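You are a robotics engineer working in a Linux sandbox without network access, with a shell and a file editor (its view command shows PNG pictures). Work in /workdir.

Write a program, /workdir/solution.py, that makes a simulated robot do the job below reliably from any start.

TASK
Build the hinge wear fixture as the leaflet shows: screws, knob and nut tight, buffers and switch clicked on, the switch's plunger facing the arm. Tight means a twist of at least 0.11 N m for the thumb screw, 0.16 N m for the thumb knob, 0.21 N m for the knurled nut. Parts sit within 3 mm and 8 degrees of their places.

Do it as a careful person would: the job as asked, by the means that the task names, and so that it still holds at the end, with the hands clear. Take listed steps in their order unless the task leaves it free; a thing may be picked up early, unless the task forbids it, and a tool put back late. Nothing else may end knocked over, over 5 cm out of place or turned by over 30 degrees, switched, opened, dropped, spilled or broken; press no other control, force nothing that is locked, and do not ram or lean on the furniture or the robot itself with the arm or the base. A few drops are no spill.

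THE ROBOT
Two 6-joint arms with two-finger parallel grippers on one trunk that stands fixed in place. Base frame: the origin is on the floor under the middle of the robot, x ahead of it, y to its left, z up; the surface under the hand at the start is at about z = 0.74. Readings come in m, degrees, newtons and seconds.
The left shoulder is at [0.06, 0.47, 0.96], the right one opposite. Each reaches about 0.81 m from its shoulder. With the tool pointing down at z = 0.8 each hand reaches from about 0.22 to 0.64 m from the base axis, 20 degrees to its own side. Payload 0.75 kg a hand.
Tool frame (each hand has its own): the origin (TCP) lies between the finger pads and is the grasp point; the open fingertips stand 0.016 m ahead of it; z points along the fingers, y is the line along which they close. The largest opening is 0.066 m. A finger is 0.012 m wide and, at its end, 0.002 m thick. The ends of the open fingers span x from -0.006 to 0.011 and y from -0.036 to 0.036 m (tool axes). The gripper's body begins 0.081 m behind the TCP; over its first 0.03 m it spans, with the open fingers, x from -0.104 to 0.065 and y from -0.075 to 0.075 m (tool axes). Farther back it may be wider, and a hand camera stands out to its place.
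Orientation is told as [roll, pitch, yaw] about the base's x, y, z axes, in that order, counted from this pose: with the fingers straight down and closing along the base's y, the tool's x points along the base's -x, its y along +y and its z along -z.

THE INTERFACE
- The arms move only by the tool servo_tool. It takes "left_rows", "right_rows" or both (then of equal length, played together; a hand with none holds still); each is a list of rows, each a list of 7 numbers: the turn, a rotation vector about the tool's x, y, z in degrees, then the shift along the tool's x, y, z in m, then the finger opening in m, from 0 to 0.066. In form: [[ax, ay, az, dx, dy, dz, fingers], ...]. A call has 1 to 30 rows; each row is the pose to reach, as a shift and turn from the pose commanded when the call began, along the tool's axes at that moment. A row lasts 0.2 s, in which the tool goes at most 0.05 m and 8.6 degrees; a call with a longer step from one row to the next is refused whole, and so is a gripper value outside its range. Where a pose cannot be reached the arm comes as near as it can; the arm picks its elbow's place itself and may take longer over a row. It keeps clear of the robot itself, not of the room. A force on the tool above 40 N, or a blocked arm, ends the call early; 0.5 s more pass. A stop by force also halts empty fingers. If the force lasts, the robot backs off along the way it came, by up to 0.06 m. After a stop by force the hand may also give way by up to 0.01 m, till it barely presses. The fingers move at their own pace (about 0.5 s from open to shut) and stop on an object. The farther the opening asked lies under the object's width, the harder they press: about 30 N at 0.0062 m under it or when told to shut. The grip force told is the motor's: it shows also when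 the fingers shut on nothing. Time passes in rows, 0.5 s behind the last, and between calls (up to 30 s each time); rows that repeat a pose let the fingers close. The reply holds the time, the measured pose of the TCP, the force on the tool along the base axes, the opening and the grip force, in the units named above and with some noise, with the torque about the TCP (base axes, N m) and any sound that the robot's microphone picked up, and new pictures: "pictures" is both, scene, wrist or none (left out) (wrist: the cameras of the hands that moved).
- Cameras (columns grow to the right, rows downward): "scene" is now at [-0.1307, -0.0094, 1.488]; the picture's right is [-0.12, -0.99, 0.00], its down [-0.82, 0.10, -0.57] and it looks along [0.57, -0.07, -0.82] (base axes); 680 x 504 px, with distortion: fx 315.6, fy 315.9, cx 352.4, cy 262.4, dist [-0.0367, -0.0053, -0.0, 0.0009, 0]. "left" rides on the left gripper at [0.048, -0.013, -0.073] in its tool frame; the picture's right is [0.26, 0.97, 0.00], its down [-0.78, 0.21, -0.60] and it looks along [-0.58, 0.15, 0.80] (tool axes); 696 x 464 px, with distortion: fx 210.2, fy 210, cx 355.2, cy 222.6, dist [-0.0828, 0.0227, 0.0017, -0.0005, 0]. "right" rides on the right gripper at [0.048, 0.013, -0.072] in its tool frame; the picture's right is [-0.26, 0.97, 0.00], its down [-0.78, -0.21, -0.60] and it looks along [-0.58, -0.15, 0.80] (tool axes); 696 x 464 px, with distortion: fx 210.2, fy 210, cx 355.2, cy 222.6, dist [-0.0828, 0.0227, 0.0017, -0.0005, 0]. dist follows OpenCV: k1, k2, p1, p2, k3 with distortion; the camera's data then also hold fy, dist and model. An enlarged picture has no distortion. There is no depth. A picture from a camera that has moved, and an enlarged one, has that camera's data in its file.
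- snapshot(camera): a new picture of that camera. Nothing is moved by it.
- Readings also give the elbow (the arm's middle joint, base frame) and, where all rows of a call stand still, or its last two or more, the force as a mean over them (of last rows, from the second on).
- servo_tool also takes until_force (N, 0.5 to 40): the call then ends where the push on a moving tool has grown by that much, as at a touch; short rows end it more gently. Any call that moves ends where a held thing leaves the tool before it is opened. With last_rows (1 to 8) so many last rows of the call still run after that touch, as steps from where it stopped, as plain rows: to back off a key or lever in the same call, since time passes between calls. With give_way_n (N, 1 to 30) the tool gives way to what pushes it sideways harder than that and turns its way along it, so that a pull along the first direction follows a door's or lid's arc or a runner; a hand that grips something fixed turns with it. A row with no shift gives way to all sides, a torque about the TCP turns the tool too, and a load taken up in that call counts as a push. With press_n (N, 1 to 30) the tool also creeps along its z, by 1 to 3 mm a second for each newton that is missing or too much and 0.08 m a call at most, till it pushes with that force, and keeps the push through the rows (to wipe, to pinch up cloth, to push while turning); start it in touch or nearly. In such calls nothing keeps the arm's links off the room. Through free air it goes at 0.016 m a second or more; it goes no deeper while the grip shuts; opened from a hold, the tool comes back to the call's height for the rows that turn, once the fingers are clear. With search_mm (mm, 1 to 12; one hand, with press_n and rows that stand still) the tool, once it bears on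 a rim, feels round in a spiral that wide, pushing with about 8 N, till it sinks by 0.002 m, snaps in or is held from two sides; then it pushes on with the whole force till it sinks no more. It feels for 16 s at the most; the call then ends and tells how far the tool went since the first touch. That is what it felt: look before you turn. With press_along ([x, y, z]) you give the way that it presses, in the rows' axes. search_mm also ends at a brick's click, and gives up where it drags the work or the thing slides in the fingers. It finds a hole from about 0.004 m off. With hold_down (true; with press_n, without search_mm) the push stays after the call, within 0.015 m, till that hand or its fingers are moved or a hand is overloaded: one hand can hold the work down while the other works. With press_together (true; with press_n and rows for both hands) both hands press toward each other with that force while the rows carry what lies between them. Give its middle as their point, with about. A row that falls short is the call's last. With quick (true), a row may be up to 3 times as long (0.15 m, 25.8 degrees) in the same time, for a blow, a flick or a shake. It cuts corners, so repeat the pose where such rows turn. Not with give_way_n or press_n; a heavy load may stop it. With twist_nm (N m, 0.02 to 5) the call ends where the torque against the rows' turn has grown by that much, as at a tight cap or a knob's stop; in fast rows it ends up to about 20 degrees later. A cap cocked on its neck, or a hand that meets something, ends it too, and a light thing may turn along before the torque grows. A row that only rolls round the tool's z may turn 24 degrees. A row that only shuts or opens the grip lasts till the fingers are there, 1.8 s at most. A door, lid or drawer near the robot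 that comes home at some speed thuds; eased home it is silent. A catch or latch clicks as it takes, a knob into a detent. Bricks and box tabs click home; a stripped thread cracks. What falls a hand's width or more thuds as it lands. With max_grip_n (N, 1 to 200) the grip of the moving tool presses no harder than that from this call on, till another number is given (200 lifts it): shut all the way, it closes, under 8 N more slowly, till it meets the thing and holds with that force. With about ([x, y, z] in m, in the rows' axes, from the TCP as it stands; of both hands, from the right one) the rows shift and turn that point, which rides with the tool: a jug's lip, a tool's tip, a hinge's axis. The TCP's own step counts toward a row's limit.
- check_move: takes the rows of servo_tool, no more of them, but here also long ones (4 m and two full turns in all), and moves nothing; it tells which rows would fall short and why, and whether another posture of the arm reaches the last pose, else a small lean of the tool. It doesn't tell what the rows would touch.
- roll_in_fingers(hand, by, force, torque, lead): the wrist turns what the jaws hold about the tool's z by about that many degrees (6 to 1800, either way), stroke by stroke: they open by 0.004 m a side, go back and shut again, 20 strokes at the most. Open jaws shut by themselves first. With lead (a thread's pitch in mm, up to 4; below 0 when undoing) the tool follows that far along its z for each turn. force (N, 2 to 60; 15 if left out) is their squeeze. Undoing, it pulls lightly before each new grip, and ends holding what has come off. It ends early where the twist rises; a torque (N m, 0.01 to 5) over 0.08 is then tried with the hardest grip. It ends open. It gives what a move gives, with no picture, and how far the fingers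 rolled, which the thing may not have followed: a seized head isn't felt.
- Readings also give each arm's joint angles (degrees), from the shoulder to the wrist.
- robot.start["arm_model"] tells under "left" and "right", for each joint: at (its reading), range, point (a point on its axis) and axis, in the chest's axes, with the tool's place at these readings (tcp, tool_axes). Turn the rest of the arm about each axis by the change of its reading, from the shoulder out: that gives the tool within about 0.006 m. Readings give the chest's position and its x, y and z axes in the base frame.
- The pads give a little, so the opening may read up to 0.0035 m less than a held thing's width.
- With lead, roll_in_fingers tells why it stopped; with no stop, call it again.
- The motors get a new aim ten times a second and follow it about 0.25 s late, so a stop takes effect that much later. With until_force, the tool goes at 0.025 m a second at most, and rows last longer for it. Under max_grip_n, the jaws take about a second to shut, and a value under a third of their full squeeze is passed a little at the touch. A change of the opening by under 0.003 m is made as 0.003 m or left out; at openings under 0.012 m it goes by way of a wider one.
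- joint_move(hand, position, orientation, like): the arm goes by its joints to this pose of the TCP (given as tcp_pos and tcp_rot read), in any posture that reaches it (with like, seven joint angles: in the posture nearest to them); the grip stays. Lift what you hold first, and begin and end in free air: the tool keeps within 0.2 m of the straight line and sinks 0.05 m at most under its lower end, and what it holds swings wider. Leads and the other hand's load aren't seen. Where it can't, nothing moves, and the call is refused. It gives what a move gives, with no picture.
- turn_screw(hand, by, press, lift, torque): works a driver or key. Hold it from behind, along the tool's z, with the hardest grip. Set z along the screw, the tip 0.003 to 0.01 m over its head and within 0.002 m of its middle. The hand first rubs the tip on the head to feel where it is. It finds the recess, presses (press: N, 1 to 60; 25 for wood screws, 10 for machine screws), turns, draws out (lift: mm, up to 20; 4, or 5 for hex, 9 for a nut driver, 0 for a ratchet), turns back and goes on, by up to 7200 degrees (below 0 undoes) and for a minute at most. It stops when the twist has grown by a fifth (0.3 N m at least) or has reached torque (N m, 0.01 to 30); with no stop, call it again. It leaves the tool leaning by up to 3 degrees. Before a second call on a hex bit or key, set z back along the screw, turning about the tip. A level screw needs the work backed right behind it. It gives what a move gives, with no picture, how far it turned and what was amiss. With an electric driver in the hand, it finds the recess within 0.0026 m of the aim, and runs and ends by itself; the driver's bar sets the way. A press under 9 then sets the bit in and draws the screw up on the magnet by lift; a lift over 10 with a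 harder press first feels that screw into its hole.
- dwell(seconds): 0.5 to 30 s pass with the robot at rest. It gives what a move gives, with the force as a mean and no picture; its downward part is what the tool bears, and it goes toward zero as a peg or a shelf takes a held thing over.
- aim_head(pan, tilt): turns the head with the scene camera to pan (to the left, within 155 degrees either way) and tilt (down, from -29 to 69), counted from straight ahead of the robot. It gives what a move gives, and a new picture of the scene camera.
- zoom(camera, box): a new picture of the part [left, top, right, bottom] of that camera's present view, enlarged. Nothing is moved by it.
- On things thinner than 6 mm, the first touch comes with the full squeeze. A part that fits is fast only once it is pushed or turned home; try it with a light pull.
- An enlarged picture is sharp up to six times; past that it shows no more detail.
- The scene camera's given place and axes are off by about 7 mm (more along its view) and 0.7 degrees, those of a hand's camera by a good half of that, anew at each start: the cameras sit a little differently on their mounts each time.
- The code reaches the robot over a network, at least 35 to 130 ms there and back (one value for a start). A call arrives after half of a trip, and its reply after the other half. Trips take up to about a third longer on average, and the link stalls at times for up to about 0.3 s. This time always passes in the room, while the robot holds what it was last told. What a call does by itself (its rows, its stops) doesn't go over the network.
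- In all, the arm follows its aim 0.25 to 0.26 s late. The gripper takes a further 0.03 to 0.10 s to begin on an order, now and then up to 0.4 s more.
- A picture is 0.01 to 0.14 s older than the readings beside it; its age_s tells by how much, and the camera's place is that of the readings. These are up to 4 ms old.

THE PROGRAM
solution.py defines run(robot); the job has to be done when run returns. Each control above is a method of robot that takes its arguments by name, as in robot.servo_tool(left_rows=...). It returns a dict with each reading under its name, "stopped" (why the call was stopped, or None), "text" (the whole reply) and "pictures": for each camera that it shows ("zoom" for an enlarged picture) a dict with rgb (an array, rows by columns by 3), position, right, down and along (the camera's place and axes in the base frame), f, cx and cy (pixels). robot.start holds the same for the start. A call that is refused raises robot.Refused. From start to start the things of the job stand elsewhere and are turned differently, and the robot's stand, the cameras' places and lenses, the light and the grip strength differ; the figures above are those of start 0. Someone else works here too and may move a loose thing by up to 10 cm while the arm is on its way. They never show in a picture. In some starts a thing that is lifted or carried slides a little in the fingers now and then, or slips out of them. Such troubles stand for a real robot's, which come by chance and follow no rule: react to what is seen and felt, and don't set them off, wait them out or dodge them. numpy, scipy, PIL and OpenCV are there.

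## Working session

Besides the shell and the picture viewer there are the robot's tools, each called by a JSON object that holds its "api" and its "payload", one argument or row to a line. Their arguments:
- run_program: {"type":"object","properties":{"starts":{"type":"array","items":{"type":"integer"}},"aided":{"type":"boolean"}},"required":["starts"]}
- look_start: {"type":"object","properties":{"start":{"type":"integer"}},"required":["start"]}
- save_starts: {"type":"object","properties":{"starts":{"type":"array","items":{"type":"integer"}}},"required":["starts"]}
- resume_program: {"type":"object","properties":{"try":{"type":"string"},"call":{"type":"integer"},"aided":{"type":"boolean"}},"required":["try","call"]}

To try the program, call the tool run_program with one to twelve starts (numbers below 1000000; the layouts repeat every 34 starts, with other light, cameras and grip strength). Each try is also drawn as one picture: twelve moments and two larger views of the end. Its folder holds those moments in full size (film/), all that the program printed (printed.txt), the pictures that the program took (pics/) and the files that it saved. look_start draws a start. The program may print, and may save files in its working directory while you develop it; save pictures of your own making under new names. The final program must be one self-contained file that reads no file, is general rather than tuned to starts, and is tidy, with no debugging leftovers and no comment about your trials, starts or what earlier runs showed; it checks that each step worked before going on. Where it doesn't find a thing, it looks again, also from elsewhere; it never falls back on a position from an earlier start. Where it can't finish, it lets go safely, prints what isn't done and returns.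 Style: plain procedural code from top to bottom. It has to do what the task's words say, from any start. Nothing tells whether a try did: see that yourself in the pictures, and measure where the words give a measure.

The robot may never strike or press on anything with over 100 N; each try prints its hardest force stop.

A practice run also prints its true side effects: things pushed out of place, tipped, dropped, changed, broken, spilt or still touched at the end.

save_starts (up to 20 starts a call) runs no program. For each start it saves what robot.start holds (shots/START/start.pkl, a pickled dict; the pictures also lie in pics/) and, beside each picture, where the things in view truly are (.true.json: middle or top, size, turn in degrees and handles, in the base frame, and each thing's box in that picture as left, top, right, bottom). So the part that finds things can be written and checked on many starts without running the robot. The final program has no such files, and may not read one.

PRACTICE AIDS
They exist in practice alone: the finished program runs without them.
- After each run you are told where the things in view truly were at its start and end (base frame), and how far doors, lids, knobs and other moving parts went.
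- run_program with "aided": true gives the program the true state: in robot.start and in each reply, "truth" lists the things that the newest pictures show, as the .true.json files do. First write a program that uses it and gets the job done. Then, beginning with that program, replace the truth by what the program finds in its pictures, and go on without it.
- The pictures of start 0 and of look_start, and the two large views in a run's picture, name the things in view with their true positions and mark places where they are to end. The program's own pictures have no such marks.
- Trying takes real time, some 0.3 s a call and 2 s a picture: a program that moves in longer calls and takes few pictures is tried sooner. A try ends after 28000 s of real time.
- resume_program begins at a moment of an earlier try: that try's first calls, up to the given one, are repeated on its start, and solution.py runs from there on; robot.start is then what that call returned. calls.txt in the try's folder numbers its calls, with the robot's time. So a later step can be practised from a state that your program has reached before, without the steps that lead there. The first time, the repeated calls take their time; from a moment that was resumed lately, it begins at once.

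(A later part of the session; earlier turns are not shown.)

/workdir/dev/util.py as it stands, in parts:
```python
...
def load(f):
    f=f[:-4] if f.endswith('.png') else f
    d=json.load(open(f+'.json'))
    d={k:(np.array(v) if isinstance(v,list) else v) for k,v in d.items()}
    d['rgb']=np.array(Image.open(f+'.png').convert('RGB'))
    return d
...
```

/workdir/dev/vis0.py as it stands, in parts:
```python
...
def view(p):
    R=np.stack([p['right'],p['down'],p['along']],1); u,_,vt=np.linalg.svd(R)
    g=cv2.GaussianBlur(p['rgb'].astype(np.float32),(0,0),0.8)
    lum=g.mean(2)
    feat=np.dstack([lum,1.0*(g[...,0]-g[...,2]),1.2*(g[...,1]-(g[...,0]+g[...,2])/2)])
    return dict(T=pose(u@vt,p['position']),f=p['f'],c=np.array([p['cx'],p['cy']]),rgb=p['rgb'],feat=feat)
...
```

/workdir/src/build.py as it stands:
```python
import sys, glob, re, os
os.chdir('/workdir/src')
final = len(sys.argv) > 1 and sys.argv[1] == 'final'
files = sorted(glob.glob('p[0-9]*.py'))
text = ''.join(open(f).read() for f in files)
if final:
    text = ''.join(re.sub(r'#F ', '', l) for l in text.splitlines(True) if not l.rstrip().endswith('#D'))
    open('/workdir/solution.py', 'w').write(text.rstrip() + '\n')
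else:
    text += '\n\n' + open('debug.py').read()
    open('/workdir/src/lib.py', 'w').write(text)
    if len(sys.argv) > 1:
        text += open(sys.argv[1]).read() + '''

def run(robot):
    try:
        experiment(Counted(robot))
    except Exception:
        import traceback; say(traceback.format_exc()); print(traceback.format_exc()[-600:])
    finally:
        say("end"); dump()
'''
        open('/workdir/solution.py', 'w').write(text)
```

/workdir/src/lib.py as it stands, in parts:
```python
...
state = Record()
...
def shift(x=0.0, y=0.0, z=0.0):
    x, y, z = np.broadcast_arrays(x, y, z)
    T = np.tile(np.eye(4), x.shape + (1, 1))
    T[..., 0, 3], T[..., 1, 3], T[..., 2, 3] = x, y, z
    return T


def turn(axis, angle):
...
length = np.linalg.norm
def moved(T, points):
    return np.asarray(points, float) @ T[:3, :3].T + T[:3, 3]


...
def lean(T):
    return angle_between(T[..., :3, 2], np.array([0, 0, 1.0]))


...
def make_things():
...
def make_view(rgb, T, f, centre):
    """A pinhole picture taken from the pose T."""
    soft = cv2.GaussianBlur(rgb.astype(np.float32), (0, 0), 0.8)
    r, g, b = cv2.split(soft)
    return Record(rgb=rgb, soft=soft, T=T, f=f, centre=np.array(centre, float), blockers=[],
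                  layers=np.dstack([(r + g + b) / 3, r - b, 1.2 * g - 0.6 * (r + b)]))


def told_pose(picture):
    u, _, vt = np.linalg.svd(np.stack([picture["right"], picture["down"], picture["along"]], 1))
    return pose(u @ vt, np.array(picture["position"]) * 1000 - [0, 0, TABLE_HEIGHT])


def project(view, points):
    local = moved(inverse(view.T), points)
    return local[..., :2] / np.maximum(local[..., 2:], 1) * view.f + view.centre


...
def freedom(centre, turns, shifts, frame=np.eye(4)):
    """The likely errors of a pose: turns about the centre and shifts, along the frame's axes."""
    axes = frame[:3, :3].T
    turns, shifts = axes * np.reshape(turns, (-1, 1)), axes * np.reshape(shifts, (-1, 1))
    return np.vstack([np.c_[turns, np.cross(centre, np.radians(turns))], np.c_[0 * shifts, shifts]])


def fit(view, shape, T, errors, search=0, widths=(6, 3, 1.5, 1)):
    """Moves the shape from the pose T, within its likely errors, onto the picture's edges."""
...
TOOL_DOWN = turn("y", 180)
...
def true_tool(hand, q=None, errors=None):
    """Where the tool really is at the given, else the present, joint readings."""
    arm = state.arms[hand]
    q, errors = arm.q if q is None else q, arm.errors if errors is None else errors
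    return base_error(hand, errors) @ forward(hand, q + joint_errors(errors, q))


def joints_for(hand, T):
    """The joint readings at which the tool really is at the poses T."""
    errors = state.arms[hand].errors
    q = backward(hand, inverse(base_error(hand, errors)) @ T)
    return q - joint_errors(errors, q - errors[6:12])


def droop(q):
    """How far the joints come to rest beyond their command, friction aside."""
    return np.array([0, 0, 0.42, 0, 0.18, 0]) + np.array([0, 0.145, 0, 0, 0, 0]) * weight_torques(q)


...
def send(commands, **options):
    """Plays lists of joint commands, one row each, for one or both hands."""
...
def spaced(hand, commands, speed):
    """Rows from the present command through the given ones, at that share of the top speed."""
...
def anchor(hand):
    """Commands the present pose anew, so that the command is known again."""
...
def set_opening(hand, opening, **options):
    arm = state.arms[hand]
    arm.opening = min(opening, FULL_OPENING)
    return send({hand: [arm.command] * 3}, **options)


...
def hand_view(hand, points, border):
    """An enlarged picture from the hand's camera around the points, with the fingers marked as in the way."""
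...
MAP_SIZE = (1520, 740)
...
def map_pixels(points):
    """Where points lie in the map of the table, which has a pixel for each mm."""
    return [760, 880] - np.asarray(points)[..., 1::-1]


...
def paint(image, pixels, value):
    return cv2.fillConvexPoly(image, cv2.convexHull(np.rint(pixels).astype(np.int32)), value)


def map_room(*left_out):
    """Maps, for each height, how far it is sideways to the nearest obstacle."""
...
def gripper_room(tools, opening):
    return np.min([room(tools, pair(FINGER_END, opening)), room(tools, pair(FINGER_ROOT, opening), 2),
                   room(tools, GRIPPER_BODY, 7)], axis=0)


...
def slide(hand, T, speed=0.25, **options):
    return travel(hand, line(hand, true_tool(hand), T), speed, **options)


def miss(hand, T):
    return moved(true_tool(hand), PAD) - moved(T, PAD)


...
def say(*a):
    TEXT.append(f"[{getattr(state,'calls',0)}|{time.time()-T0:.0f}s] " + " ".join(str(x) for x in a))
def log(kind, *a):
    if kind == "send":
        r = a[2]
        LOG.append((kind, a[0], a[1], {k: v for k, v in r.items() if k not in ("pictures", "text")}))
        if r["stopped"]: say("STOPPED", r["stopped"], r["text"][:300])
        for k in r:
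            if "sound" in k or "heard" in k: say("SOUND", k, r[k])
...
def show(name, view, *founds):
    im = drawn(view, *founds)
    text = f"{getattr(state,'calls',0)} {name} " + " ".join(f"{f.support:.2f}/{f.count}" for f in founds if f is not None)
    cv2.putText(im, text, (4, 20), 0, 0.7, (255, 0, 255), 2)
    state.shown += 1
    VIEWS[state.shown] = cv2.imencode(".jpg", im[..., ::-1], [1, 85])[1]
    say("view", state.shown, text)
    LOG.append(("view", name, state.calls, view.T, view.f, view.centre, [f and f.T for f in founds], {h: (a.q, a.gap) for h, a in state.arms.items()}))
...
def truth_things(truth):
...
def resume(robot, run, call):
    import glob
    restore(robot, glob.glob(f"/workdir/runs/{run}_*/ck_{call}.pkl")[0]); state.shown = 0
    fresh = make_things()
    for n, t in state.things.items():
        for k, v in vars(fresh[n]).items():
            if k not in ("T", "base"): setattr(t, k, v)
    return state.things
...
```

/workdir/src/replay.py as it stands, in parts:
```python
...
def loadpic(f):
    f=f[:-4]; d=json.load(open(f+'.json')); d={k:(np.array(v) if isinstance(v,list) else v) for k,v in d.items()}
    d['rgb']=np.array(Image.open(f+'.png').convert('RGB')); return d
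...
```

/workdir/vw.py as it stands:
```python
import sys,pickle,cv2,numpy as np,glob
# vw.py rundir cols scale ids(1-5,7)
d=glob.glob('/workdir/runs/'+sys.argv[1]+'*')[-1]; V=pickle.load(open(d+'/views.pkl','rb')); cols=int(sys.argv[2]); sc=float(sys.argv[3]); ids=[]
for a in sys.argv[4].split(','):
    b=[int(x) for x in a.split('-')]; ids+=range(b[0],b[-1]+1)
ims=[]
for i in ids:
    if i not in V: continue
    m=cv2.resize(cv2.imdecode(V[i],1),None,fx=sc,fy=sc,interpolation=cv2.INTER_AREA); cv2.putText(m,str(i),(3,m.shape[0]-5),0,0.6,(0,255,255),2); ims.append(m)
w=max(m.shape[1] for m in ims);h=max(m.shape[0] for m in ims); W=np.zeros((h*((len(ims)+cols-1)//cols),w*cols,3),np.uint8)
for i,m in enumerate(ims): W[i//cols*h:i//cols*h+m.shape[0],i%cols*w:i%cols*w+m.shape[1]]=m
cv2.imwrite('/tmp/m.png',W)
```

View /tmp/m.png

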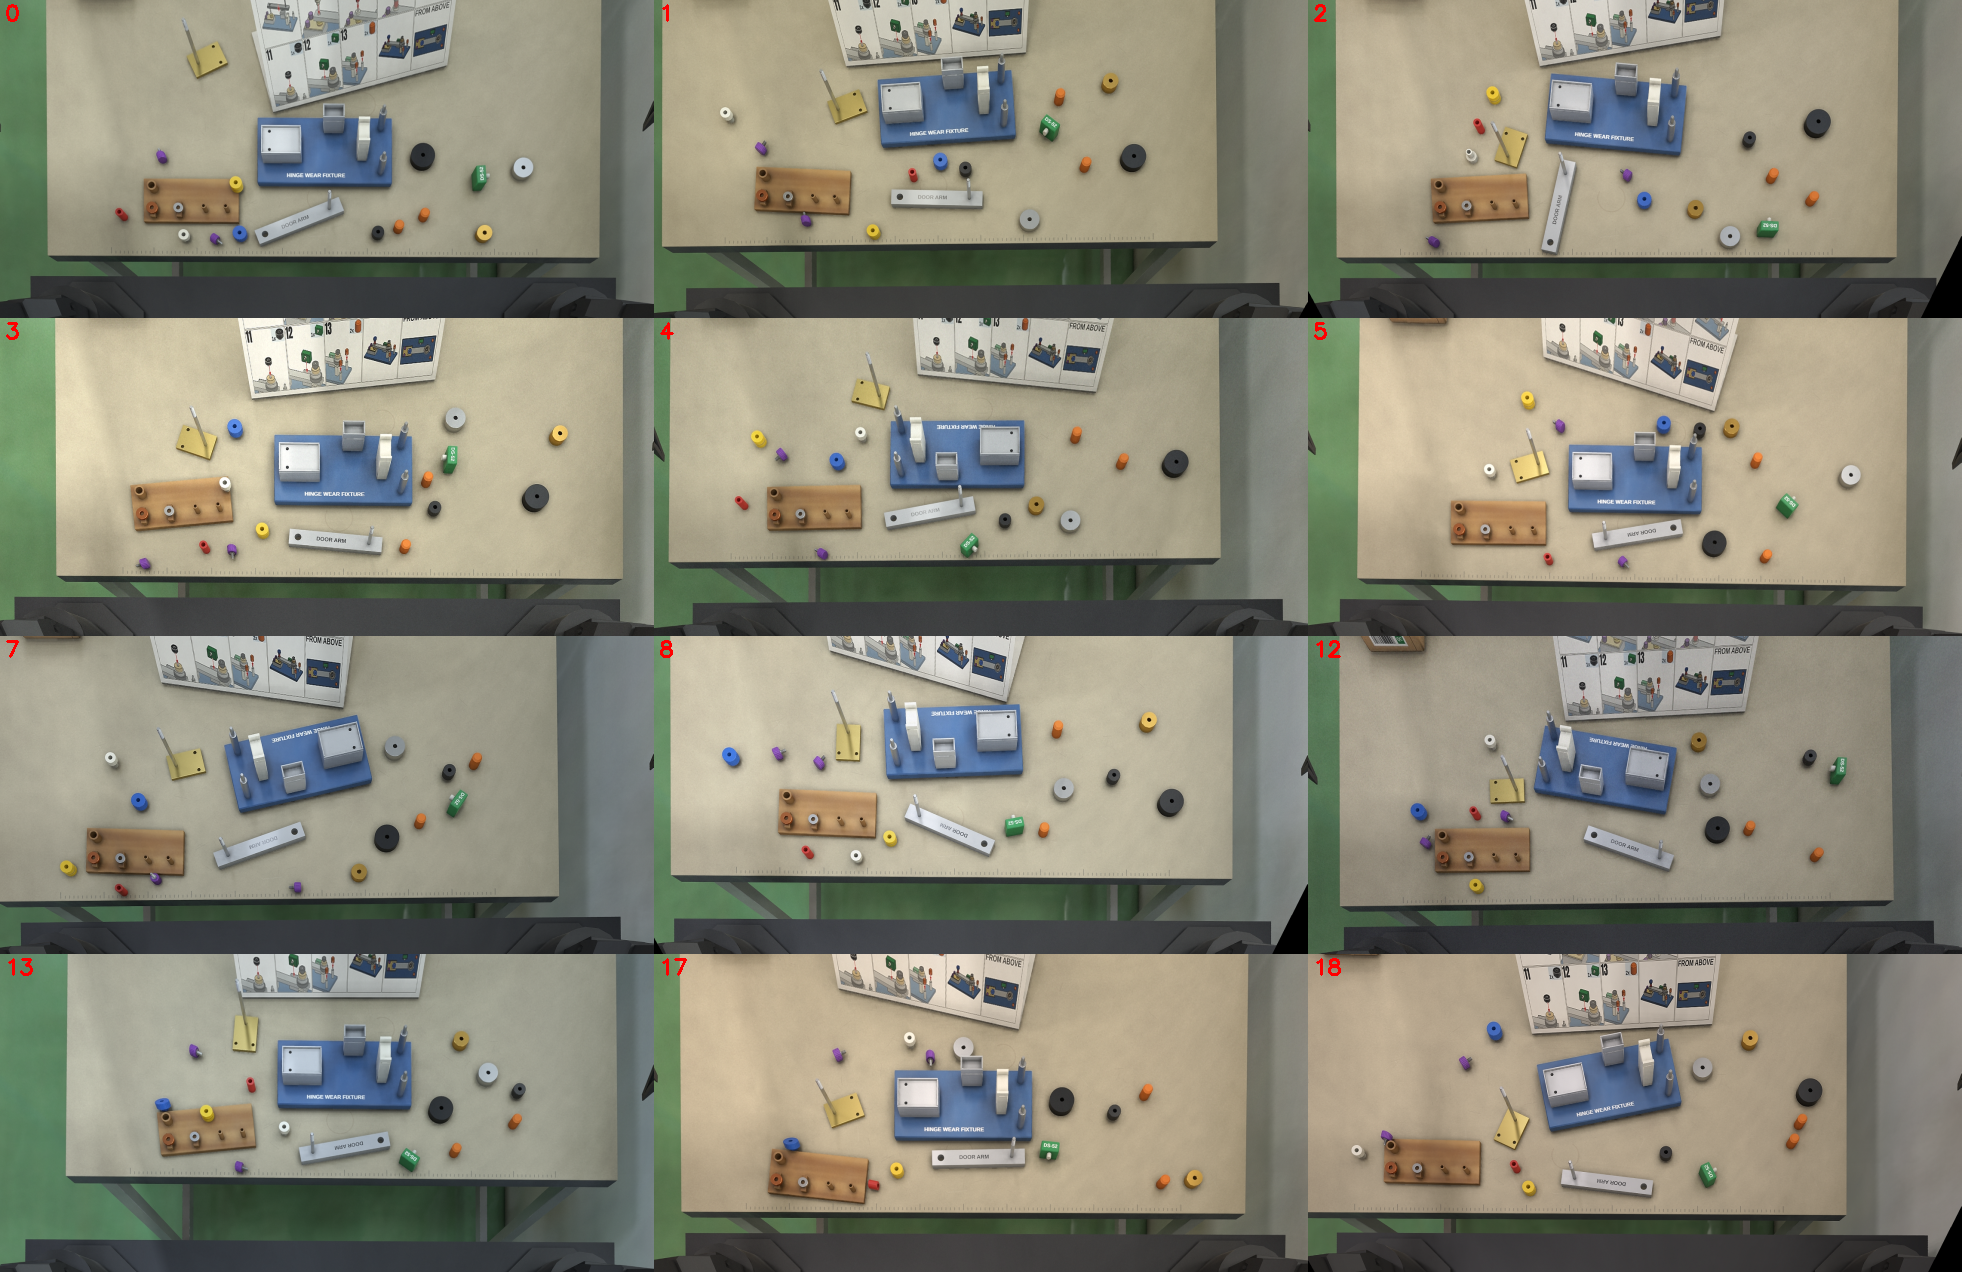

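View /tmp/m2.png

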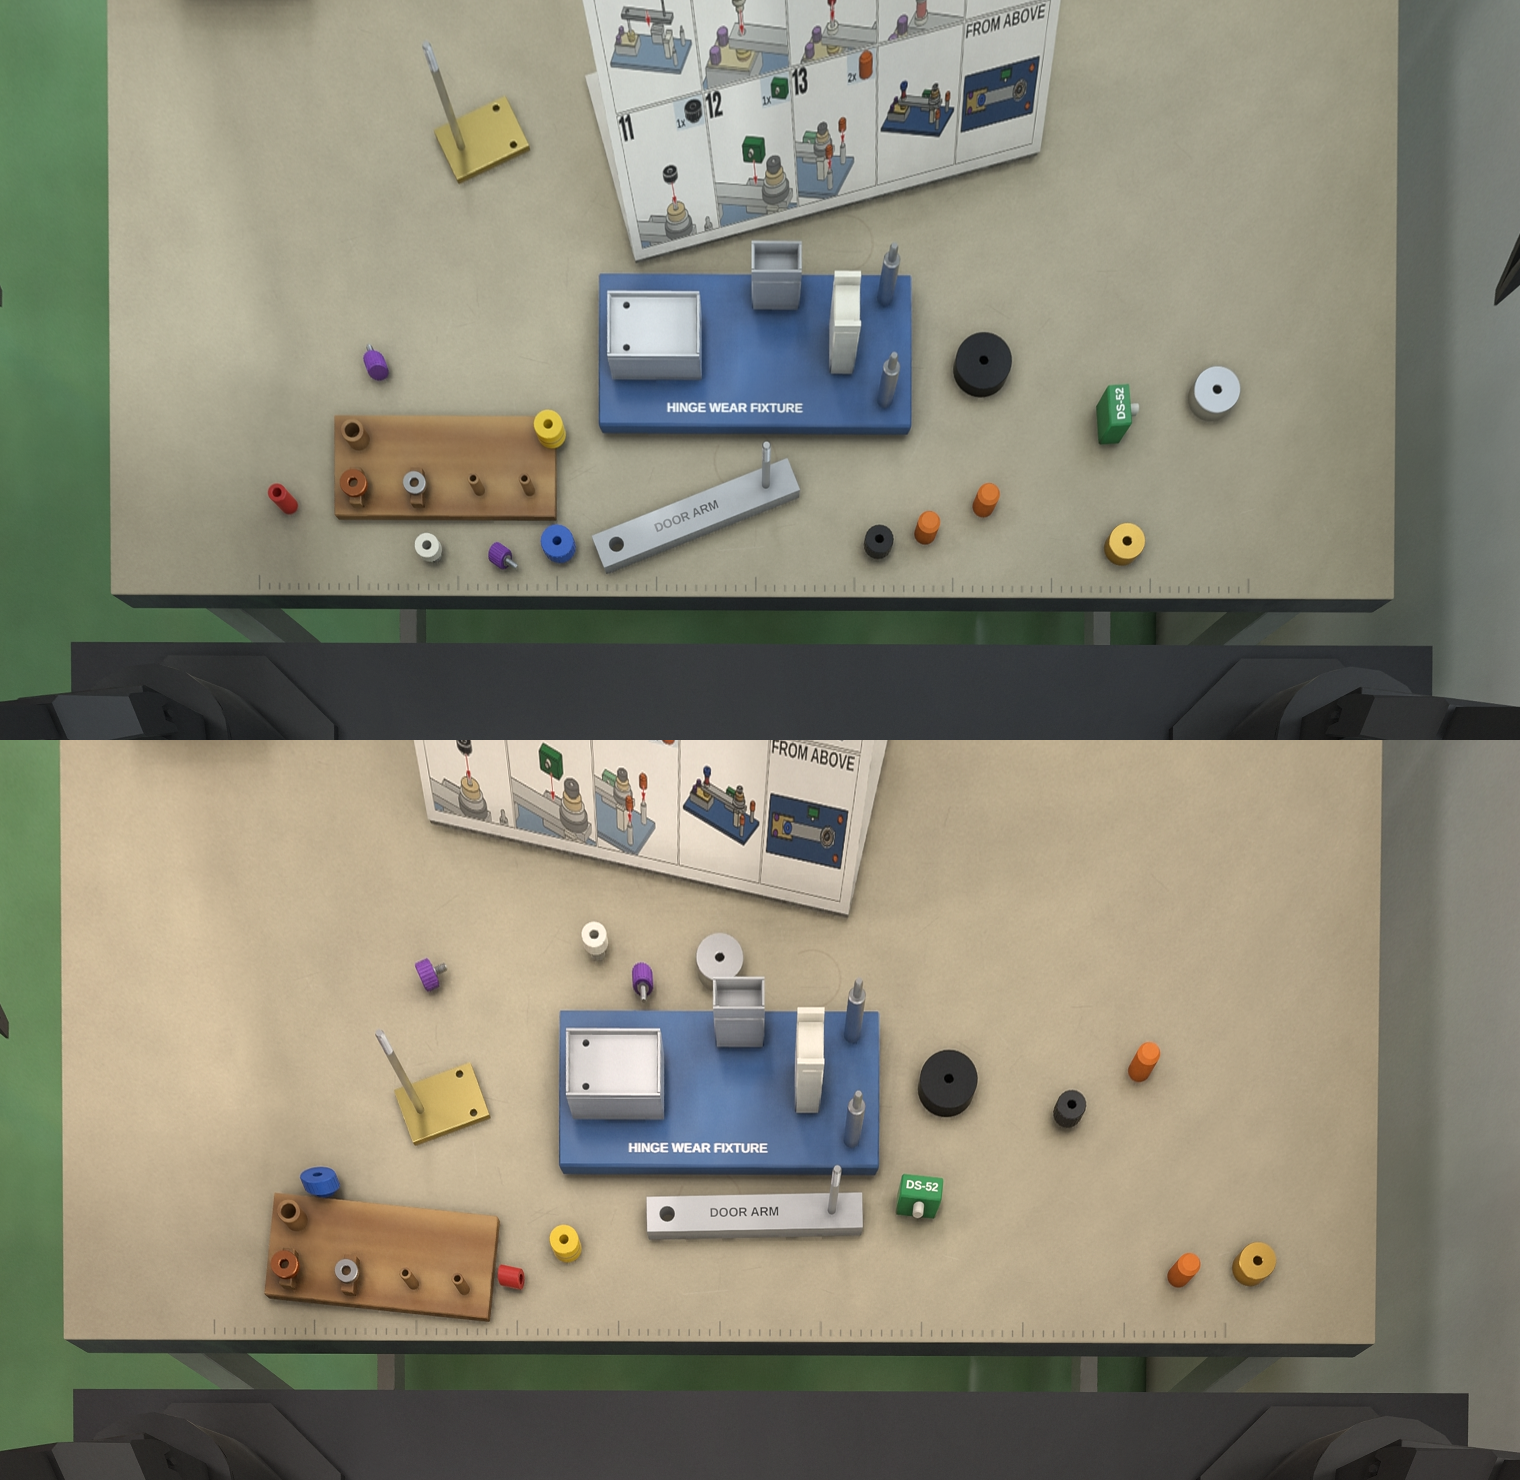

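```bash
cd /workdir/src; cat > x7.py <<'E'
def experiment(robot):
    th = resume(robot, "018", 378)
    screw = th["second screw"]; hand = "left"; arm = state.arms[hand]
    set_opening(hand, 26)
    anchor(hand)
    map_room(screw)
    screw.T = th["bracket"].T @ shift(-48, -20, -7)
    tools = screw.T @ shift(z=19) @ turn("z", np.arange(0, 360, 2.)) @ TOOL_DOWN @ shift(-1, 0, -10)
    say("room", np.c_[joints_for(hand, tools)[:, 5], gripper_room(tools, 26)][::4].T)
    tool = tools[abs(joints_for(hand, tools)[:, 5] + 10).argmin()]
    slide(hand, shift(z=6) @ true_tool(hand)); slide(hand, shift(z=6) @ tool); slide(hand, tool, 0.1); slide(hand, tool, 0.1); say(miss(hand, tool))
    a = arm.q - droop(arm.q); a[5] = -10
    for rep in range(3):
        set_opening(hand, 26)
        send({hand: spaced(hand, [a], 0.9) + [a]})
        set_opening(hand, 0)
        for k in range(1, 19):
            b = a + [0, 0, 0, 0, 0, (1 * k if k < 5 else 4 * k - 12)]
            r = send({hand: [b] * 2})
            say(round(b[5] - a[5]), "lag", round(b[5] - arm.q[5], 2), r[hand + "_wrist_torque"], round(arm.gap, 1), [l for l in r["text"].split("\n") if "_" not in l and ":" in l and not l.startswith(("time", "left j", "right j", "chest", "head"))])
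            if k % 8 == 1: show("turn", hand_view(hand, moved(screw.T, screw.cloud), 5))
    say(r["text"]); say(list(r))
E
python build.py x7.py
cat > sv0.py <<'E'
from lib import *
from replay import *
N=[0,1,2,3,4,5,7,8,12,13,17,18]
def pano(n):
    tiles=[loadpic(f) for f in sorted(glob.glob(f'../runs/008_start{n}/pics/*zoom.png'))]
    eye=told_pose(tiles[0])[:3,3]
    T=shift(*eye)@turn('z',-90)@turn('x',180)
    return make_view(np.array(Image.open(f'/tmp/pano{n}.png')),T,eye[2],map_pixels(eye))
def truth(n): return pickle.load(open(f'../runs/008_start{n}/log.pkl','rb'))[2][2]['truth']
def relative(view):
    c=np.log(view.soft+8)@np.array([[1/3,1,-.5],[1/3,-1,-.5],[1/3,0,1]],np.float32)
    small=c[::4,::4]; ground=np.median(small[40:130,40:340],(0,1))
    for tol in (2.5,1.5,1):
        w=(length((small-ground)/[.14,.025,.04],axis=2)<tol).astype(np.float32)[...,None]
        num=sum(cv2.GaussianBlur(np.dstack([small*w,w]),(0,0),s)*k for s,k in ((8,1),(40,.05)))
        ground=num[...,:3]/(num[...,3:]+1e-9)
    return c-cv2.resize(ground,MAP_SIZE)
if __name__=='__main__':
    state.things=make_things(); out={}; ims=[]
    for n in N:
        v=pano(n); c=relative(v)
        ims.append(np.clip(128+c*[150,400,300],0,255).astype(np.uint8))
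        tt=truth_things(truth(n))
        for name,T in tt.items():
            t=state.things[name]
            if 'screw' in name or lean(T)>5: continue
            f=fit(v,t.shape,T,freedom(T[:3,3],(.1,.1,2),(10,10,.1)),16)
            m=np.zeros(MAP_SIZE[::-1],np.uint8); paint(m,project(v,moved(f.T,t.shape[0].points)),1)
            m=cv2.erode(m,np.ones((3,3)))
            out.setdefault(name,[]).append(np.r_[n,f.support,np.percentile(c[m>0],[25,50,75],axis=0).T.ravel()])
    for k,x in out.items():
        x=np.array(x); x=x[x[:,1]>.6]; print(k,len(x),'sup',x[:,1].min().round(2)); print('   ',x[:,2:].min(0),'\n   ',x[:,2:].max(0))
    Image.fromarray(cv2.resize(np.vstack([np.hstack([ims[a],ims[b]]) for a,b in ((1,8),(9,10))]),None,fx=.62,fy=.62,interpolation=cv2.INTER_AREA)).save('/tmp/m.png')
E
python sv0.py
```

```text
fixture 12 sup 0.7
    [-0.47 -0.37 -0.26 -0.33 -0.3  -0.1   0.21  0.54  0.59] 
    [-0.41 -0.28 -0.12 -0.3  -0.26 -0.07  0.28  0.59  0.62]
bracket 12 sup 0.9
    [-0.25 -0.16 -0.13  0.03  0.04  0.05 -0.39 -0.38 -0.37] 
    [-0.05  0.01  0.05  0.06  0.06  0.06 -0.33 -0.31 -0.3 ]
thrust washer 7 sup 0.85
    [-0.71 -0.64 -0.62  0.41  0.43  0.44 -0.57 -0.56 -0.52] 
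    [-0.56 -0.52 -0.51  0.44  0.46  0.47 -0.52 -0.51 -0.49]
bearing 10 sup 0.96
    [-0.62 -0.19 -0.15  0.06  0.06  0.11 -1.28 -1.03 -0.94] 
    [-0.41 -0.06 -0.04  0.11  0.12  0.17 -0.89 -0.71 -0.67]
door arm 12 sup 0.61
    [-0.09  0.14  0.16 -0.06 -0.06 -0.06  0.16  0.17  0.18] 
    [ 0.07  0.19  0.27 -0.06 -0.05 -0.05  0.18  0.18  0.18]
bush 9 sup 0.61
    [-0.42 -0.08  0.25 -0.07 -0.07 -0.04  0.03  0.05  0.1 ] 
    [ 0.02  0.36  0.39 -0.03 -0.02 -0.01  0.08  0.16  0.17]
sleeve 8 sup 0.61
    [-1.04 -0.83 -0.58  0.01  0.68  0.9  -0.54 -0.48 -0.38] 
    [-0.83 -0.57 -0.16  0.88  0.96  1.01 -0.47 -0.34 -0.02]
top washer 10 sup 0.82
    [-0.45 -0.07 -0.04 -0.06 -0.05 -0.    0.04  0.14  0.15] 
    [-0.18  0.06  0.08 -0.04 -0.03  0.03  0.1   0.17  0.2 ]
black disc 12 sup 0.97
    [-1.09 -1.08 -1.07 -0.1  -0.09 -0.08  0.14  0.17  0.18] 
    [-0.83 -0.78 -0.76 -0.06 -0.06 -0.04  0.21  0.25  0.25]
silver disc 11 sup 0.88
    [-0.31 -0.06 -0.05 -0.08 -0.07 -0.07  0.11  0.15  0.16] 
    [ 0.07  0.28  0.3  -0.06 -0.05 -0.03  0.19  0.2   0.21]
gold disc 11 sup 0.95
    [-0.76 -0.4  -0.39  0.12  0.13  0.17 -0.71 -0.62 -0.6 ] 
    [-0.46  0.09  0.12  0.18  0.19  0.22 -0.55 -0.51 -0.5 ]
knob 9 sup 0.98
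    [-0.66 -0.46 -0.45 -0.54 -0.53 -0.5   0.82  0.83  0.85] 
    [-0.46 -0.19 -0.18 -0.41 -0.4  -0.39  0.94  0.98  1.  ]
nut 9 sup 0.96
    [-1.3  -0.95 -0.93 -0.06 -0.06 -0.03  0.07  0.15  0.16] 
    [-1.13 -0.74 -0.69 -0.04 -0.04 -0.01  0.11  0.18  0.19]
switch 11 sup 0.88
    [-0.98 -0.62 -0.4  -0.74 -0.7  -0.53 -0.04  0.01  0.08] 
    [-0.79 -0.39 -0.22 -0.66 -0.56 -0.34  0.02  0.08  0.11]
```

{"api": "resume_program", "payload": {
  "try": "018_start0",
  "call": 378
}}

```text
start 0: the program ran to its end; ended at 672 s after 78 calls; force stops 0; side effects: hw screw1 is still touched; picture: runs/021_start0/film.png
truly, at the start (base frame, m): hinge fixture middle [0.505, 0.0, 0.775], turned -90.0 degrees; pin bracket middle [0.723, 0.274, 0.782], turned 116.0 degrees; thrust washer middle [0.37, 0.395, 0.758], turned -90.0 degrees; thrust bearing middle [0.426, 0.203, 0.755], turned -131.0 degrees; door arm middle [0.347, 0.059, 0.772], turned -68.0 degrees; flanged bush middle [0.31, 0.323, 0.749], turned -44.0 degrees; spacer sleeve middle [0.36, 0.469, 0.75], turned 175.0 degrees; top washer middle [0.37, 0.335, 0.758], turned -90.0 degrees; black load disc middle [0.499, -0.228, 0.746], turned -46.0 degrees; silver load disc middle [0.471, -0.461, 0.746], turned -124.0 degrees; gold load disc middle [0.32, -0.371, 0.746], turned 136.0 degrees; thumb screw middle [0.498, 0.379, 0.749], turned 20.0 degrees; thumb screw middle [0.301, 0.249, 0.749], turned -125.0 degrees; thumb knob middle [0.316, 0.196, 0.748], turned 75.0 degrees; knurled nut middle [0.319, -0.123, 0.748], turned -90.0 degrees; count switch middle [0.444, -0.362, 0.753], turned 4.0 degrees
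truly, at the end (base frame, m): hinge fixture middle [0.505, -0.001, 0.775], turned -90.0 degrees; pin bracket middle [0.505, 0.097, 0.822], turned -90.0 degrees; thrust washer middle [0.37, 0.395, 0.758], turned -90.0 degrees; thrust bearing middle [0.426, 0.203, 0.755], turned -131.0 degrees; door arm middle [0.347, 0.059, 0.772], turned -68.0 degrees; flanged bush middle [0.31, 0.323, 0.749], turned -44.0 degrees; spacer sleeve middle [0.36, 0.469, 0.75], turned 175.0 degrees; top washer middle [0.37, 0.335, 0.758], turned -90.0 degrees; black load disc middle [0.499, -0.228, 0.746], turned -46.0 degrees; silver load disc middle [0.471, -0.461, 0.746], turned -124.0 degrees; gold load disc middle [0.32, -0.371, 0.746], turned 136.0 degrees; thumb screw middle [0.498, 0.379, 0.749], turned 20.0 degrees; thumb screw middle [0.484, 0.122, 0.787], turned 13.0 degrees; thumb knob middle [0.316, 0.196, 0.748], turned 75.0 degrees; knurled nut middle [0.319, -0.123, 0.748], turned -90.0 degrees; count switch middle [0.444, -0.362, 0.753], turned 4.0 degrees
```

```bash
cd /workdir; cut -c1-200 runs/021_start0/say.txt
```

```text
[380|3s] room [[  49.23   41.24   33.25   25.26   17.27    9.29    1.3    -6.68  -14.67  -22.66  -30.64  -38.63  -46.62  -54.61  -62.6   -70.59  -78.59  -86.59  -94.59 -102.59 -110.59 -118.6  -126.6  
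  -166.66 -174.68  177.31  169.3   161.28  153.27  145.25  137.24  129.23  121.22  113.22  105.21   97.21   89.21   81.21   73.21   65.21   57.22]
 [  13.     15.     18.     19.     16.     15.     11.      9.      4.     12.     12.      0.      2.      4.      5.      4.      2.      1.      5.      1.      6.     11.     14.     16.     19. 
    18.     15.     12.      9.      0.      2.      7.      1.      3.      4.      4.      4.      1.     12.     12.      3.      7.     10.  ]]
[384|8s] [-0.53 -0.15  0.33]
[388|11s] 1 lag 1.11 [-0.22, -0.16, 0.12] 17.5 []
[389|12s] view 1 389 turn 
[390|13s] 2 lag 1.31 [-0.22, -0.17, 0.18] 17.5 []
[391|14s] 3 lag 1.32 [-0.21, -0.14, 0.22] 17.5 []
[392|15s] 4 lag 1.06 [0.25, 0.15, 0.13] 17.5 []
[393|16s] 8 lag 0.92 [-0.16, -0.15, 0.14] 17.5 []
[394|18s] 12 lag 0.94 [0.22, 0.12, 0.16] 17.5 []
[395|19s] 16 lag 1.6 [-0.05, 0.01, 0.22] 17.5 []
[396|20s] 20 lag 1.81 [-0.22, -0.17, 0.26] 17.5 []
[397|21s] 24 lag 1.53 [0.03, -0.13, 0.28] 17.3 []
[398|22s] view 2 398 turn 
[399|23s] 28 lag 1.54 [-0.21, -0.2, 0.25] 17.5 []
[400|24s] 32 lag 1.25 [-0.09, -0.07, 0.17] 17.5 []
[401|25s] 36 lag 1.0 [-0.02, 0.1, 0.16] 17.5 []
[402|26s] 40 lag 1.4 [-0.06, 0.08, 0.18] 17.5 []
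[403|28s] 44 lag 1.72 [0.05, 0.1, 0.24] 17.5 []
[404|29s] 48 lag 1.59 [0.06, 0.11, 0.22] 17.5 []
[405|30s] 52 lag 1.82 [-0.15, -0.22, 0.21] 17.5 []
[406|31s] 56 lag 1.42 [-0.04, -0.06, 0.19] 17.5 []
[407|32s] view 3 407 turn 
[408|33s] 60 lag 1.29 [-0.04, -0.05, 0.17] 17.5 []
[412|37s] 1 lag 0.88 [0.05, 0.31, 0.21] 17.5 []
[413|38s] view 4 413 turn 
[414|39s] 2 lag 1.37 [0.09, 0.21, 0.18] 17.5 []
[415|40s] 3 lag 1.62 [0.05, 0.25, 0.25] 17.5 []
[416|41s] 4 lag 1.48 [0.06, 0.23, 0.19] 17.5 []
[417|42s] 8 lag 1.99 [0.03, 0.16, 0.25] 17.5 []
[418|43s] 12 lag 1.72 [-0.01, 0.16, 0.25] 17.5 []
[419|44s] 16 lag 1.51 [-0.11, 0.0, 0.25] 17.5 []
[420|45s] 20 lag 1.12 [-0.14, -0.1, 0.22] 17.5 []
[421|46s] 24 lag 1.13 [0.03, 0.14, 0.17] 17.5 []
[422|47s] view 5 422 turn 
[423|48s] 28 lag 1.74 [-0.02, 0.08, 0.23] 17.5 []
[424|49s] 32 lag 1.84 [0.01, 0.0, 0.29] 17.5 []
[425|50s] 36 lag 1.62 [-0.06, 0.15, 0.24] 17.3 []
[426|52s] 40 lag 1.63 [0.0, 0.05, 0.23] 17.5 []
[427|53s] 44 lag 1.64 [-0.04, 0.06, 0.19] 17.5 []
[428|54s] 48 lag 1.29 [-0.06, 0.02, 0.16] 17.5 []
[429|55s] 52 lag 1.6 [0.13, 0.15, 0.21] 17.5 []
[430|56s] 56 lag 1.7 [-0.06, -0.17, 0.25] 17.5 []
[431|57s] view 6 431 turn 
[432|58s] 60 lag 1.91 [-0.19, 0.05, 0.24] 17.3 []
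[436|62s] 1 lag 0.41 [-0.04, 0.31, 0.09] 17.5 []
[437|63s] view 7 437 turn 
[438|64s] 2 lag 1.01 [0.09, 0.22, 0.18] 17.5 []
[439|65s] 3 lag 0.92 [0.12, -0.27, 0.16] 17.3 []
[440|66s] 4 lag 0.87 [0.1, -0.33, 0.14] 17.3 []
[441|68s] 8 lag 1.31 [0.09, 0.21, 0.18] 17.5 []
[442|69s] 12 lag 1.67 [0.15, 0.27, 0.24] 17.5 []
[443|70s] 16 lag 1.97 [0.1, 0.26, 0.28] 17.5 []
[444|71s] 20 lag 1.5 [-0.05, -0.22, 0.21] 17.5 []
[445|72s] 24 lag 1.6 [0.09, 0.3, 0.21] 17.5 []
[446|73s] view 8 446 turn 
[447|74s] 28 lag 1.43 [0.1, 0.25, 0.2] 17.5 []
[448|75s] 32 lag 1.14 [0.04, -0.14, 0.16] 17.5 []
[449|76s] 36 lag 1.69 [0.21, 0.14, 0.25] 17.5 []
[450|78s] 40 lag 1.77 [0.11, 0.3, 0.27] 17.5 []
[451|79s] 44 lag 1.55 [0.1, 0.29, 0.2] 17.3 []
[452|80s] 48 lag 1.62 [0.2, 0.2, 0.21] 17.5 []
[453|81s] 52 lag 1.22 [0.16, 0.19, 0.17] 17.5 []
[454|82s] 56 lag 1.02 [0.1, 0.3, 0.19] 17.5 []
[455|83s] view 9 455 turn 
[456|84s] 60 lag 1.63 [0.06, 0.13, 0.23] 17.5 []
[456|84s] time: 671.6
left_tcp_pos: [0.485, 0.1219, 0.8067]
left_tcp_rot: [-2.1, -0.2, -86.6]
left_force: [4.0, -4.0, 0.5]
left_wrist_torque: [0.06, 0.13, 0.23]
left_finger_gap: 0.0175
left_finger_force: 29.7
left_joint angles: [38.8, 50.9, 0.0, 57.9, 1.5, 72.7, -48.4]
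left_elbow: [0.2709, 0.3009, 1.1029]
right_tcp_pos: [0.2998, -0.4989, 1.0504]
right_tcp_rot: [0.4, -0.3, -0.1]
right_force: [0.0, 0.9, -0.5]
right_wrist_torque: [-0.01, -0.02, 0.01]
right_finger_gap: 0.066
right_finger_force: 0.0
right_joint angles: [-7.2, -22.3, 0.0, 114.2, 0.4, 87.9, -7.2]
right_elbow: [0.002, -0.4628, 1.26]
left joints allow a turn about the tool's z of: [120.0, -220.0]
chest position: [-0.0001, 0.0001, 0.96]
chest axes: [[1.0, 0.0, 0.0001], [0.0, 1.0, 0.0], [-0.0001, 0.0, 1.0]]
head pan, tilt: [0.0, 55.0]
[456|84s] ['stopped', 'text', 'time', 'left_tcp_pos', 'left_tcp_rot', 'left_force', 'left_wrist_torque', 'left_finger_gap', 'left_finger_force', 'left_joint angles', 'left_elbow', 'right_tcp_pos', 'ri
[456|84s] end
```

View /tmp/m.png

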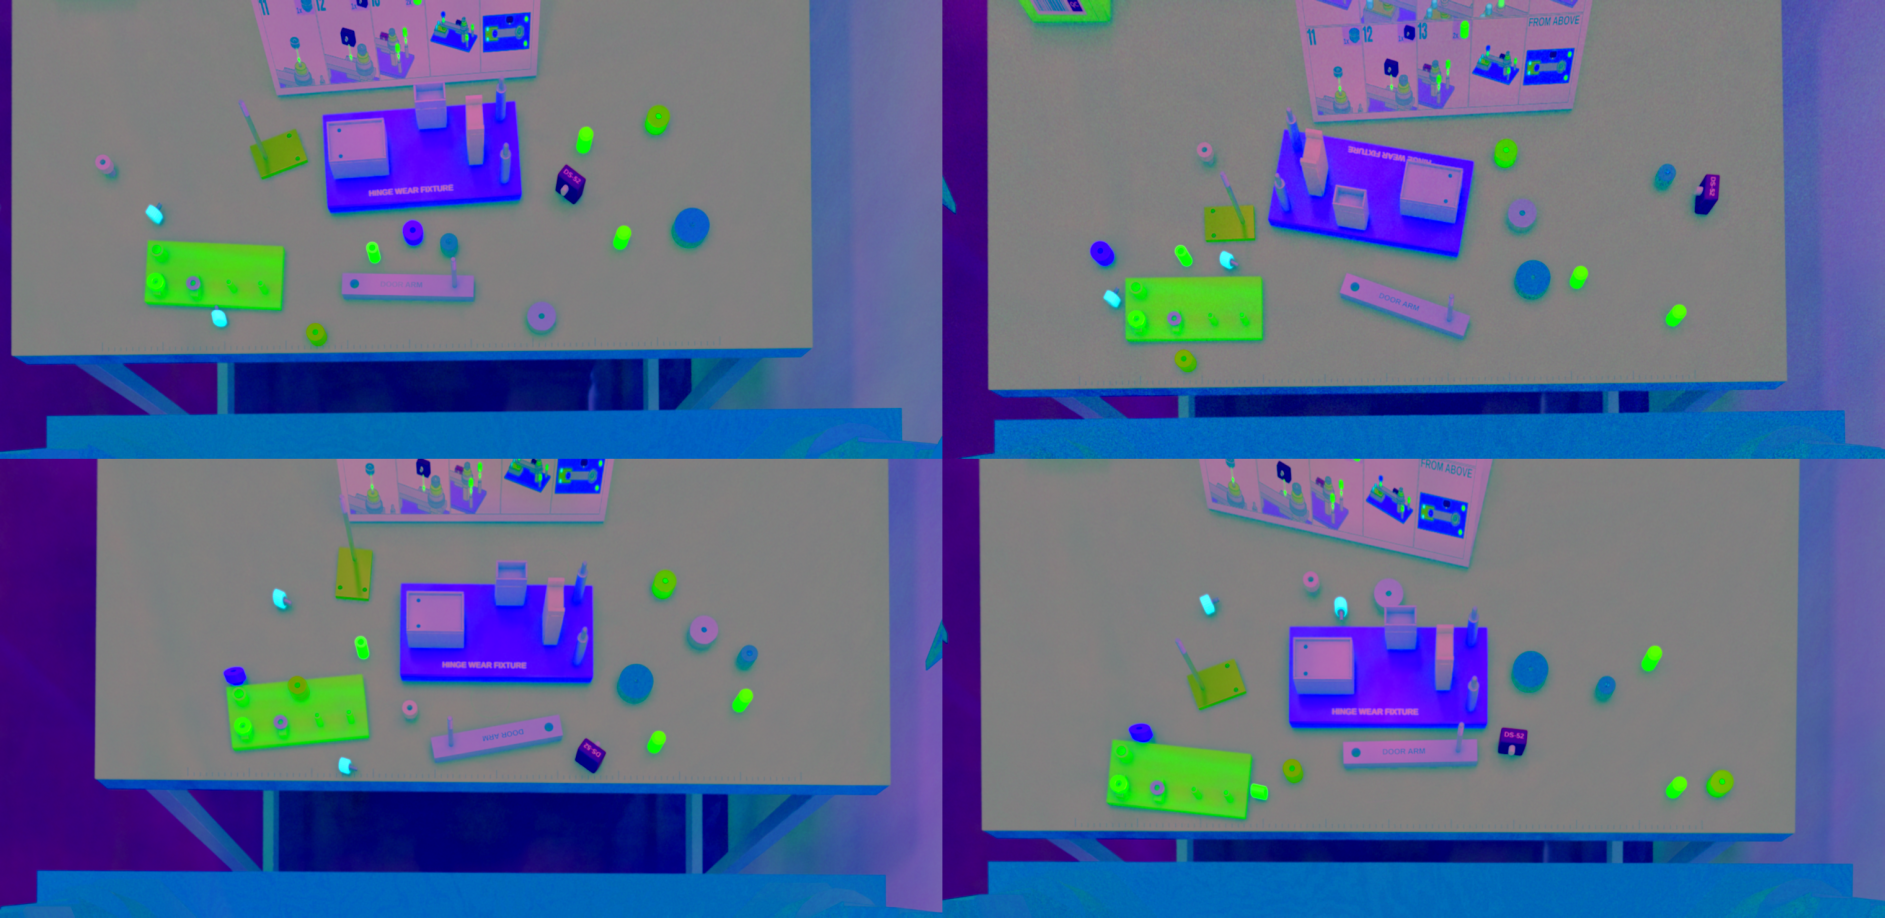

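```bash
cd /workdir; ls runs/018_start0 runs/021_start0 | head -40; grep -o "thumb screw middle[^;]*" -r runs/018_start0/*.txt runs/020_start0/*.txt runs/021_start0/*.txt | head -20; python vw.py 021 5 0.55 1-9
```

```text
runs/018_start0:
calls.txt
ck_249.pkl
ck_378.pkl
film
film.png
id.pkl
log.pkl
pics
printed.txt
say.txt
solution.py
views.pkl

runs/021_start0:
calls.txt
film
film.png
log.pkl
pics
printed.txt
say.txt
solution.py
views.pkl
```

View /tmp/m.png

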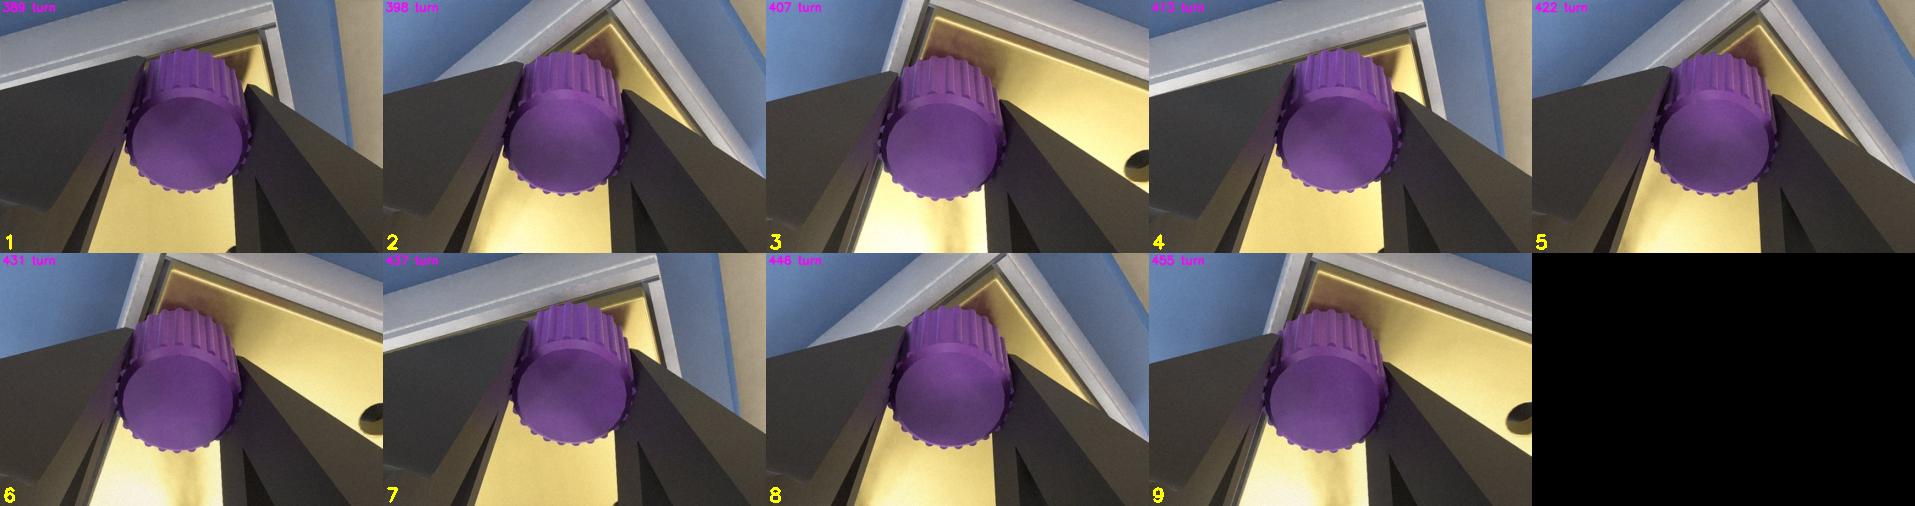

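```bash
cd /workdir/src; cat > x0.py <<'E'
def experiment(robot):
    robot.dwell(seconds=0.5)
E
python build.py x0.py; cat > t.py <<'E'
from sv0 import *
for n,pts in ((0,dict(wood=[(450,440),(400,505),(520,460),(470,495),(353,443),(445,518)],orange=[(988,492),(984,507),(930,520),(925,535)],purple=[(377,370),(372,358),(498,553)],red=[(287,505),(272,492)],shade=[(570,440),(700,438),(1000,398),(460,205),(620,572),(385,378)],steel=[(445,100),(455,130),(766,470),(886,395),(650,370),(845,350),(775,295),(430,558),(1218,413)],side=[(700,430),(1110,435),(1126,560),(550,442),(480,173)])),(17,dict(wood=[(400,1240),(350,1300)],orange=[(1150,1053),(1140,1070)],purple=[(428,975),(642,975)],red=[(510,1277)],steel=[(400,1075),(834,1195),(760,1232),(595,950)]))):
    c=relative(pano(n))
    for k,v in pts.items(): print(n,k,[tuple(float(round(x,2)) for x in c[y-(740 if n else 0)-1:y-(740 if n else 0)+2,x-1:x+2].mean((0,1)).astype(float)) for x,y in v])
E
python t.py
```

```text
0 wood [(-0.35, 0.22, -0.29), (-0.38, 0.23, -0.32), (-0.26, 0.18, -0.25), (-0.29, 0.19, -0.25), (-0.83, 0.27, -0.47), (-0.91, 0.2, -0.33)]
0 orange [(-0.29, 0.49, -0.81), (-0.89, 0.58, -0.98), (-0.26, 0.48, -0.76), (-0.92, 0.56, -0.99)]
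0 purple [(-0.74, 0.41, 0.57), (-0.29, 0.45, 0.67), (-0.31, 0.45, 0.67)]
0 red [(-0.85, 1.01, -0.52), (-0.78, 1.04, -0.42)]
0 shade [(-0.2, 0.01, -0.02), (-0.56, -0.0, -0.0), (-0.18, 0.0, -0.01), (-0.02, 0.01, 0.0), (-0.33, 0.01, -0.01), (-0.72, 0.14, 0.25)]
0 steel [(-0.38, -0.0, -0.02), (-0.34, 0.03, -0.17), (-0.21, -0.05, 0.14), (-0.52, -0.12, 0.32), (-0.34, -0.1, 0.27), (-0.09, -0.05, 0.13), (-0.29, -0.1, 0.28), (-0.14, -0.03, 0.06), (-0.24, -0.03, 0.09)]
0 side [(-0.84, -0.3, 0.57), (-0.95, -0.68, -0.02), (-0.69, 0.22, -0.73), (-0.6, 0.17, -1.15), (-0.6, 0.07, -0.26)]
17 wood [(-0.36, 0.21, -0.32), (-0.52, 0.21, -0.31)]
17 orange [(-0.27, 0.48, -0.76), (-0.83, 0.56, -0.95)]
17 purple [(-0.39, 0.42, 0.63), (-0.22, 0.41, 0.63)]
17 red [(-0.58, 0.94, -0.38)]
17 steel [(-0.37, 0.02, -0.05), (-0.2, -0.04, 0.1), (-0.37, -0.04, 0.11), (-0.08, -0.02, 0.05)]
```

{"api": "resume_program", "payload": {
  "try": "018_start0",
  "call": 378
}}

```text
start 0: the program ran to its end; ended at 587 s after 1 calls; force stops 0; side effects: hw screw1 is still touched; picture: runs/022_start0/film.png
truly, at the start (base frame, m): hinge fixture middle [0.505, 0.0, 0.775], turned -90.0 degrees; pin bracket middle [0.723, 0.274, 0.782], turned 116.0 degrees; thrust washer middle [0.37, 0.395, 0.758], turned -90.0 degrees; thrust bearing middle [0.426, 0.203, 0.755], turned -131.0 degrees; door arm middle [0.347, 0.059, 0.772], turned -68.0 degrees; flanged bush middle [0.31, 0.323, 0.749], turned -44.0 degrees; spacer sleeve middle [0.36, 0.469, 0.75], turned 175.0 degrees; top washer middle [0.37, 0.335, 0.758], turned -90.0 degrees; black load disc middle [0.499, -0.228, 0.746], turned -46.0 degrees; silver load disc middle [0.471, -0.461, 0.746], turned -124.0 degrees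; gold load disc middle [0.32, -0.371, 0.746], turned 136.0 degrees; thumb screw middle [0.498, 0.379, 0.749], turned 20.0 degrees; thumb screw middle [0.301, 0.249, 0.749], turned -125.0 degrees; thumb knob middle [0.316, 0.196, 0.748], turned 75.0 degrees; knurled nut middle [0.319, -0.123, 0.748], turned -90.0 degrees; count switch middle [0.444, -0.362, 0.753], turned 4.0 degrees
truly, at the end (base frame, m): hinge fixture middle [0.505, -0.001, 0.775], turned -90.0 degrees; pin bracket middle [0.505, 0.097, 0.822], turned -90.0 degrees; thrust washer middle [0.37, 0.395, 0.758], turned -90.0 degrees; thrust bearing middle [0.426, 0.203, 0.755], turned -131.0 degrees; door arm middle [0.347, 0.059, 0.772], turned -68.0 degrees; flanged bush middle [0.31, 0.323, 0.749], turned -44.0 degrees; spacer sleeve middle [0.36, 0.469, 0.75], turned 175.0 degrees; top washer middle [0.37, 0.335, 0.758], turned -90.0 degrees; black load disc middle [0.499, -0.228, 0.746], turned -46.0 degrees; silver load disc middle [0.471, -0.461, 0.746], turned -124.0 degrees; gold load disc middle [0.32, -0.371, 0.746], turned 136.0 degrees; thumb screw middle [0.498, 0.379, 0.749], turned 20.0 degrees; thumb screw middle [0.484, 0.122, 0.787], turned 39.0 degrees; thumb knob middle [0.316, 0.196, 0.748], turned 75.0 degrees; knurled nut middle [0.319, -0.123, 0.748], turned -90.0 degrees; count switch middle [0.444, -0.362, 0.753], turned 4.0 degrees
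```

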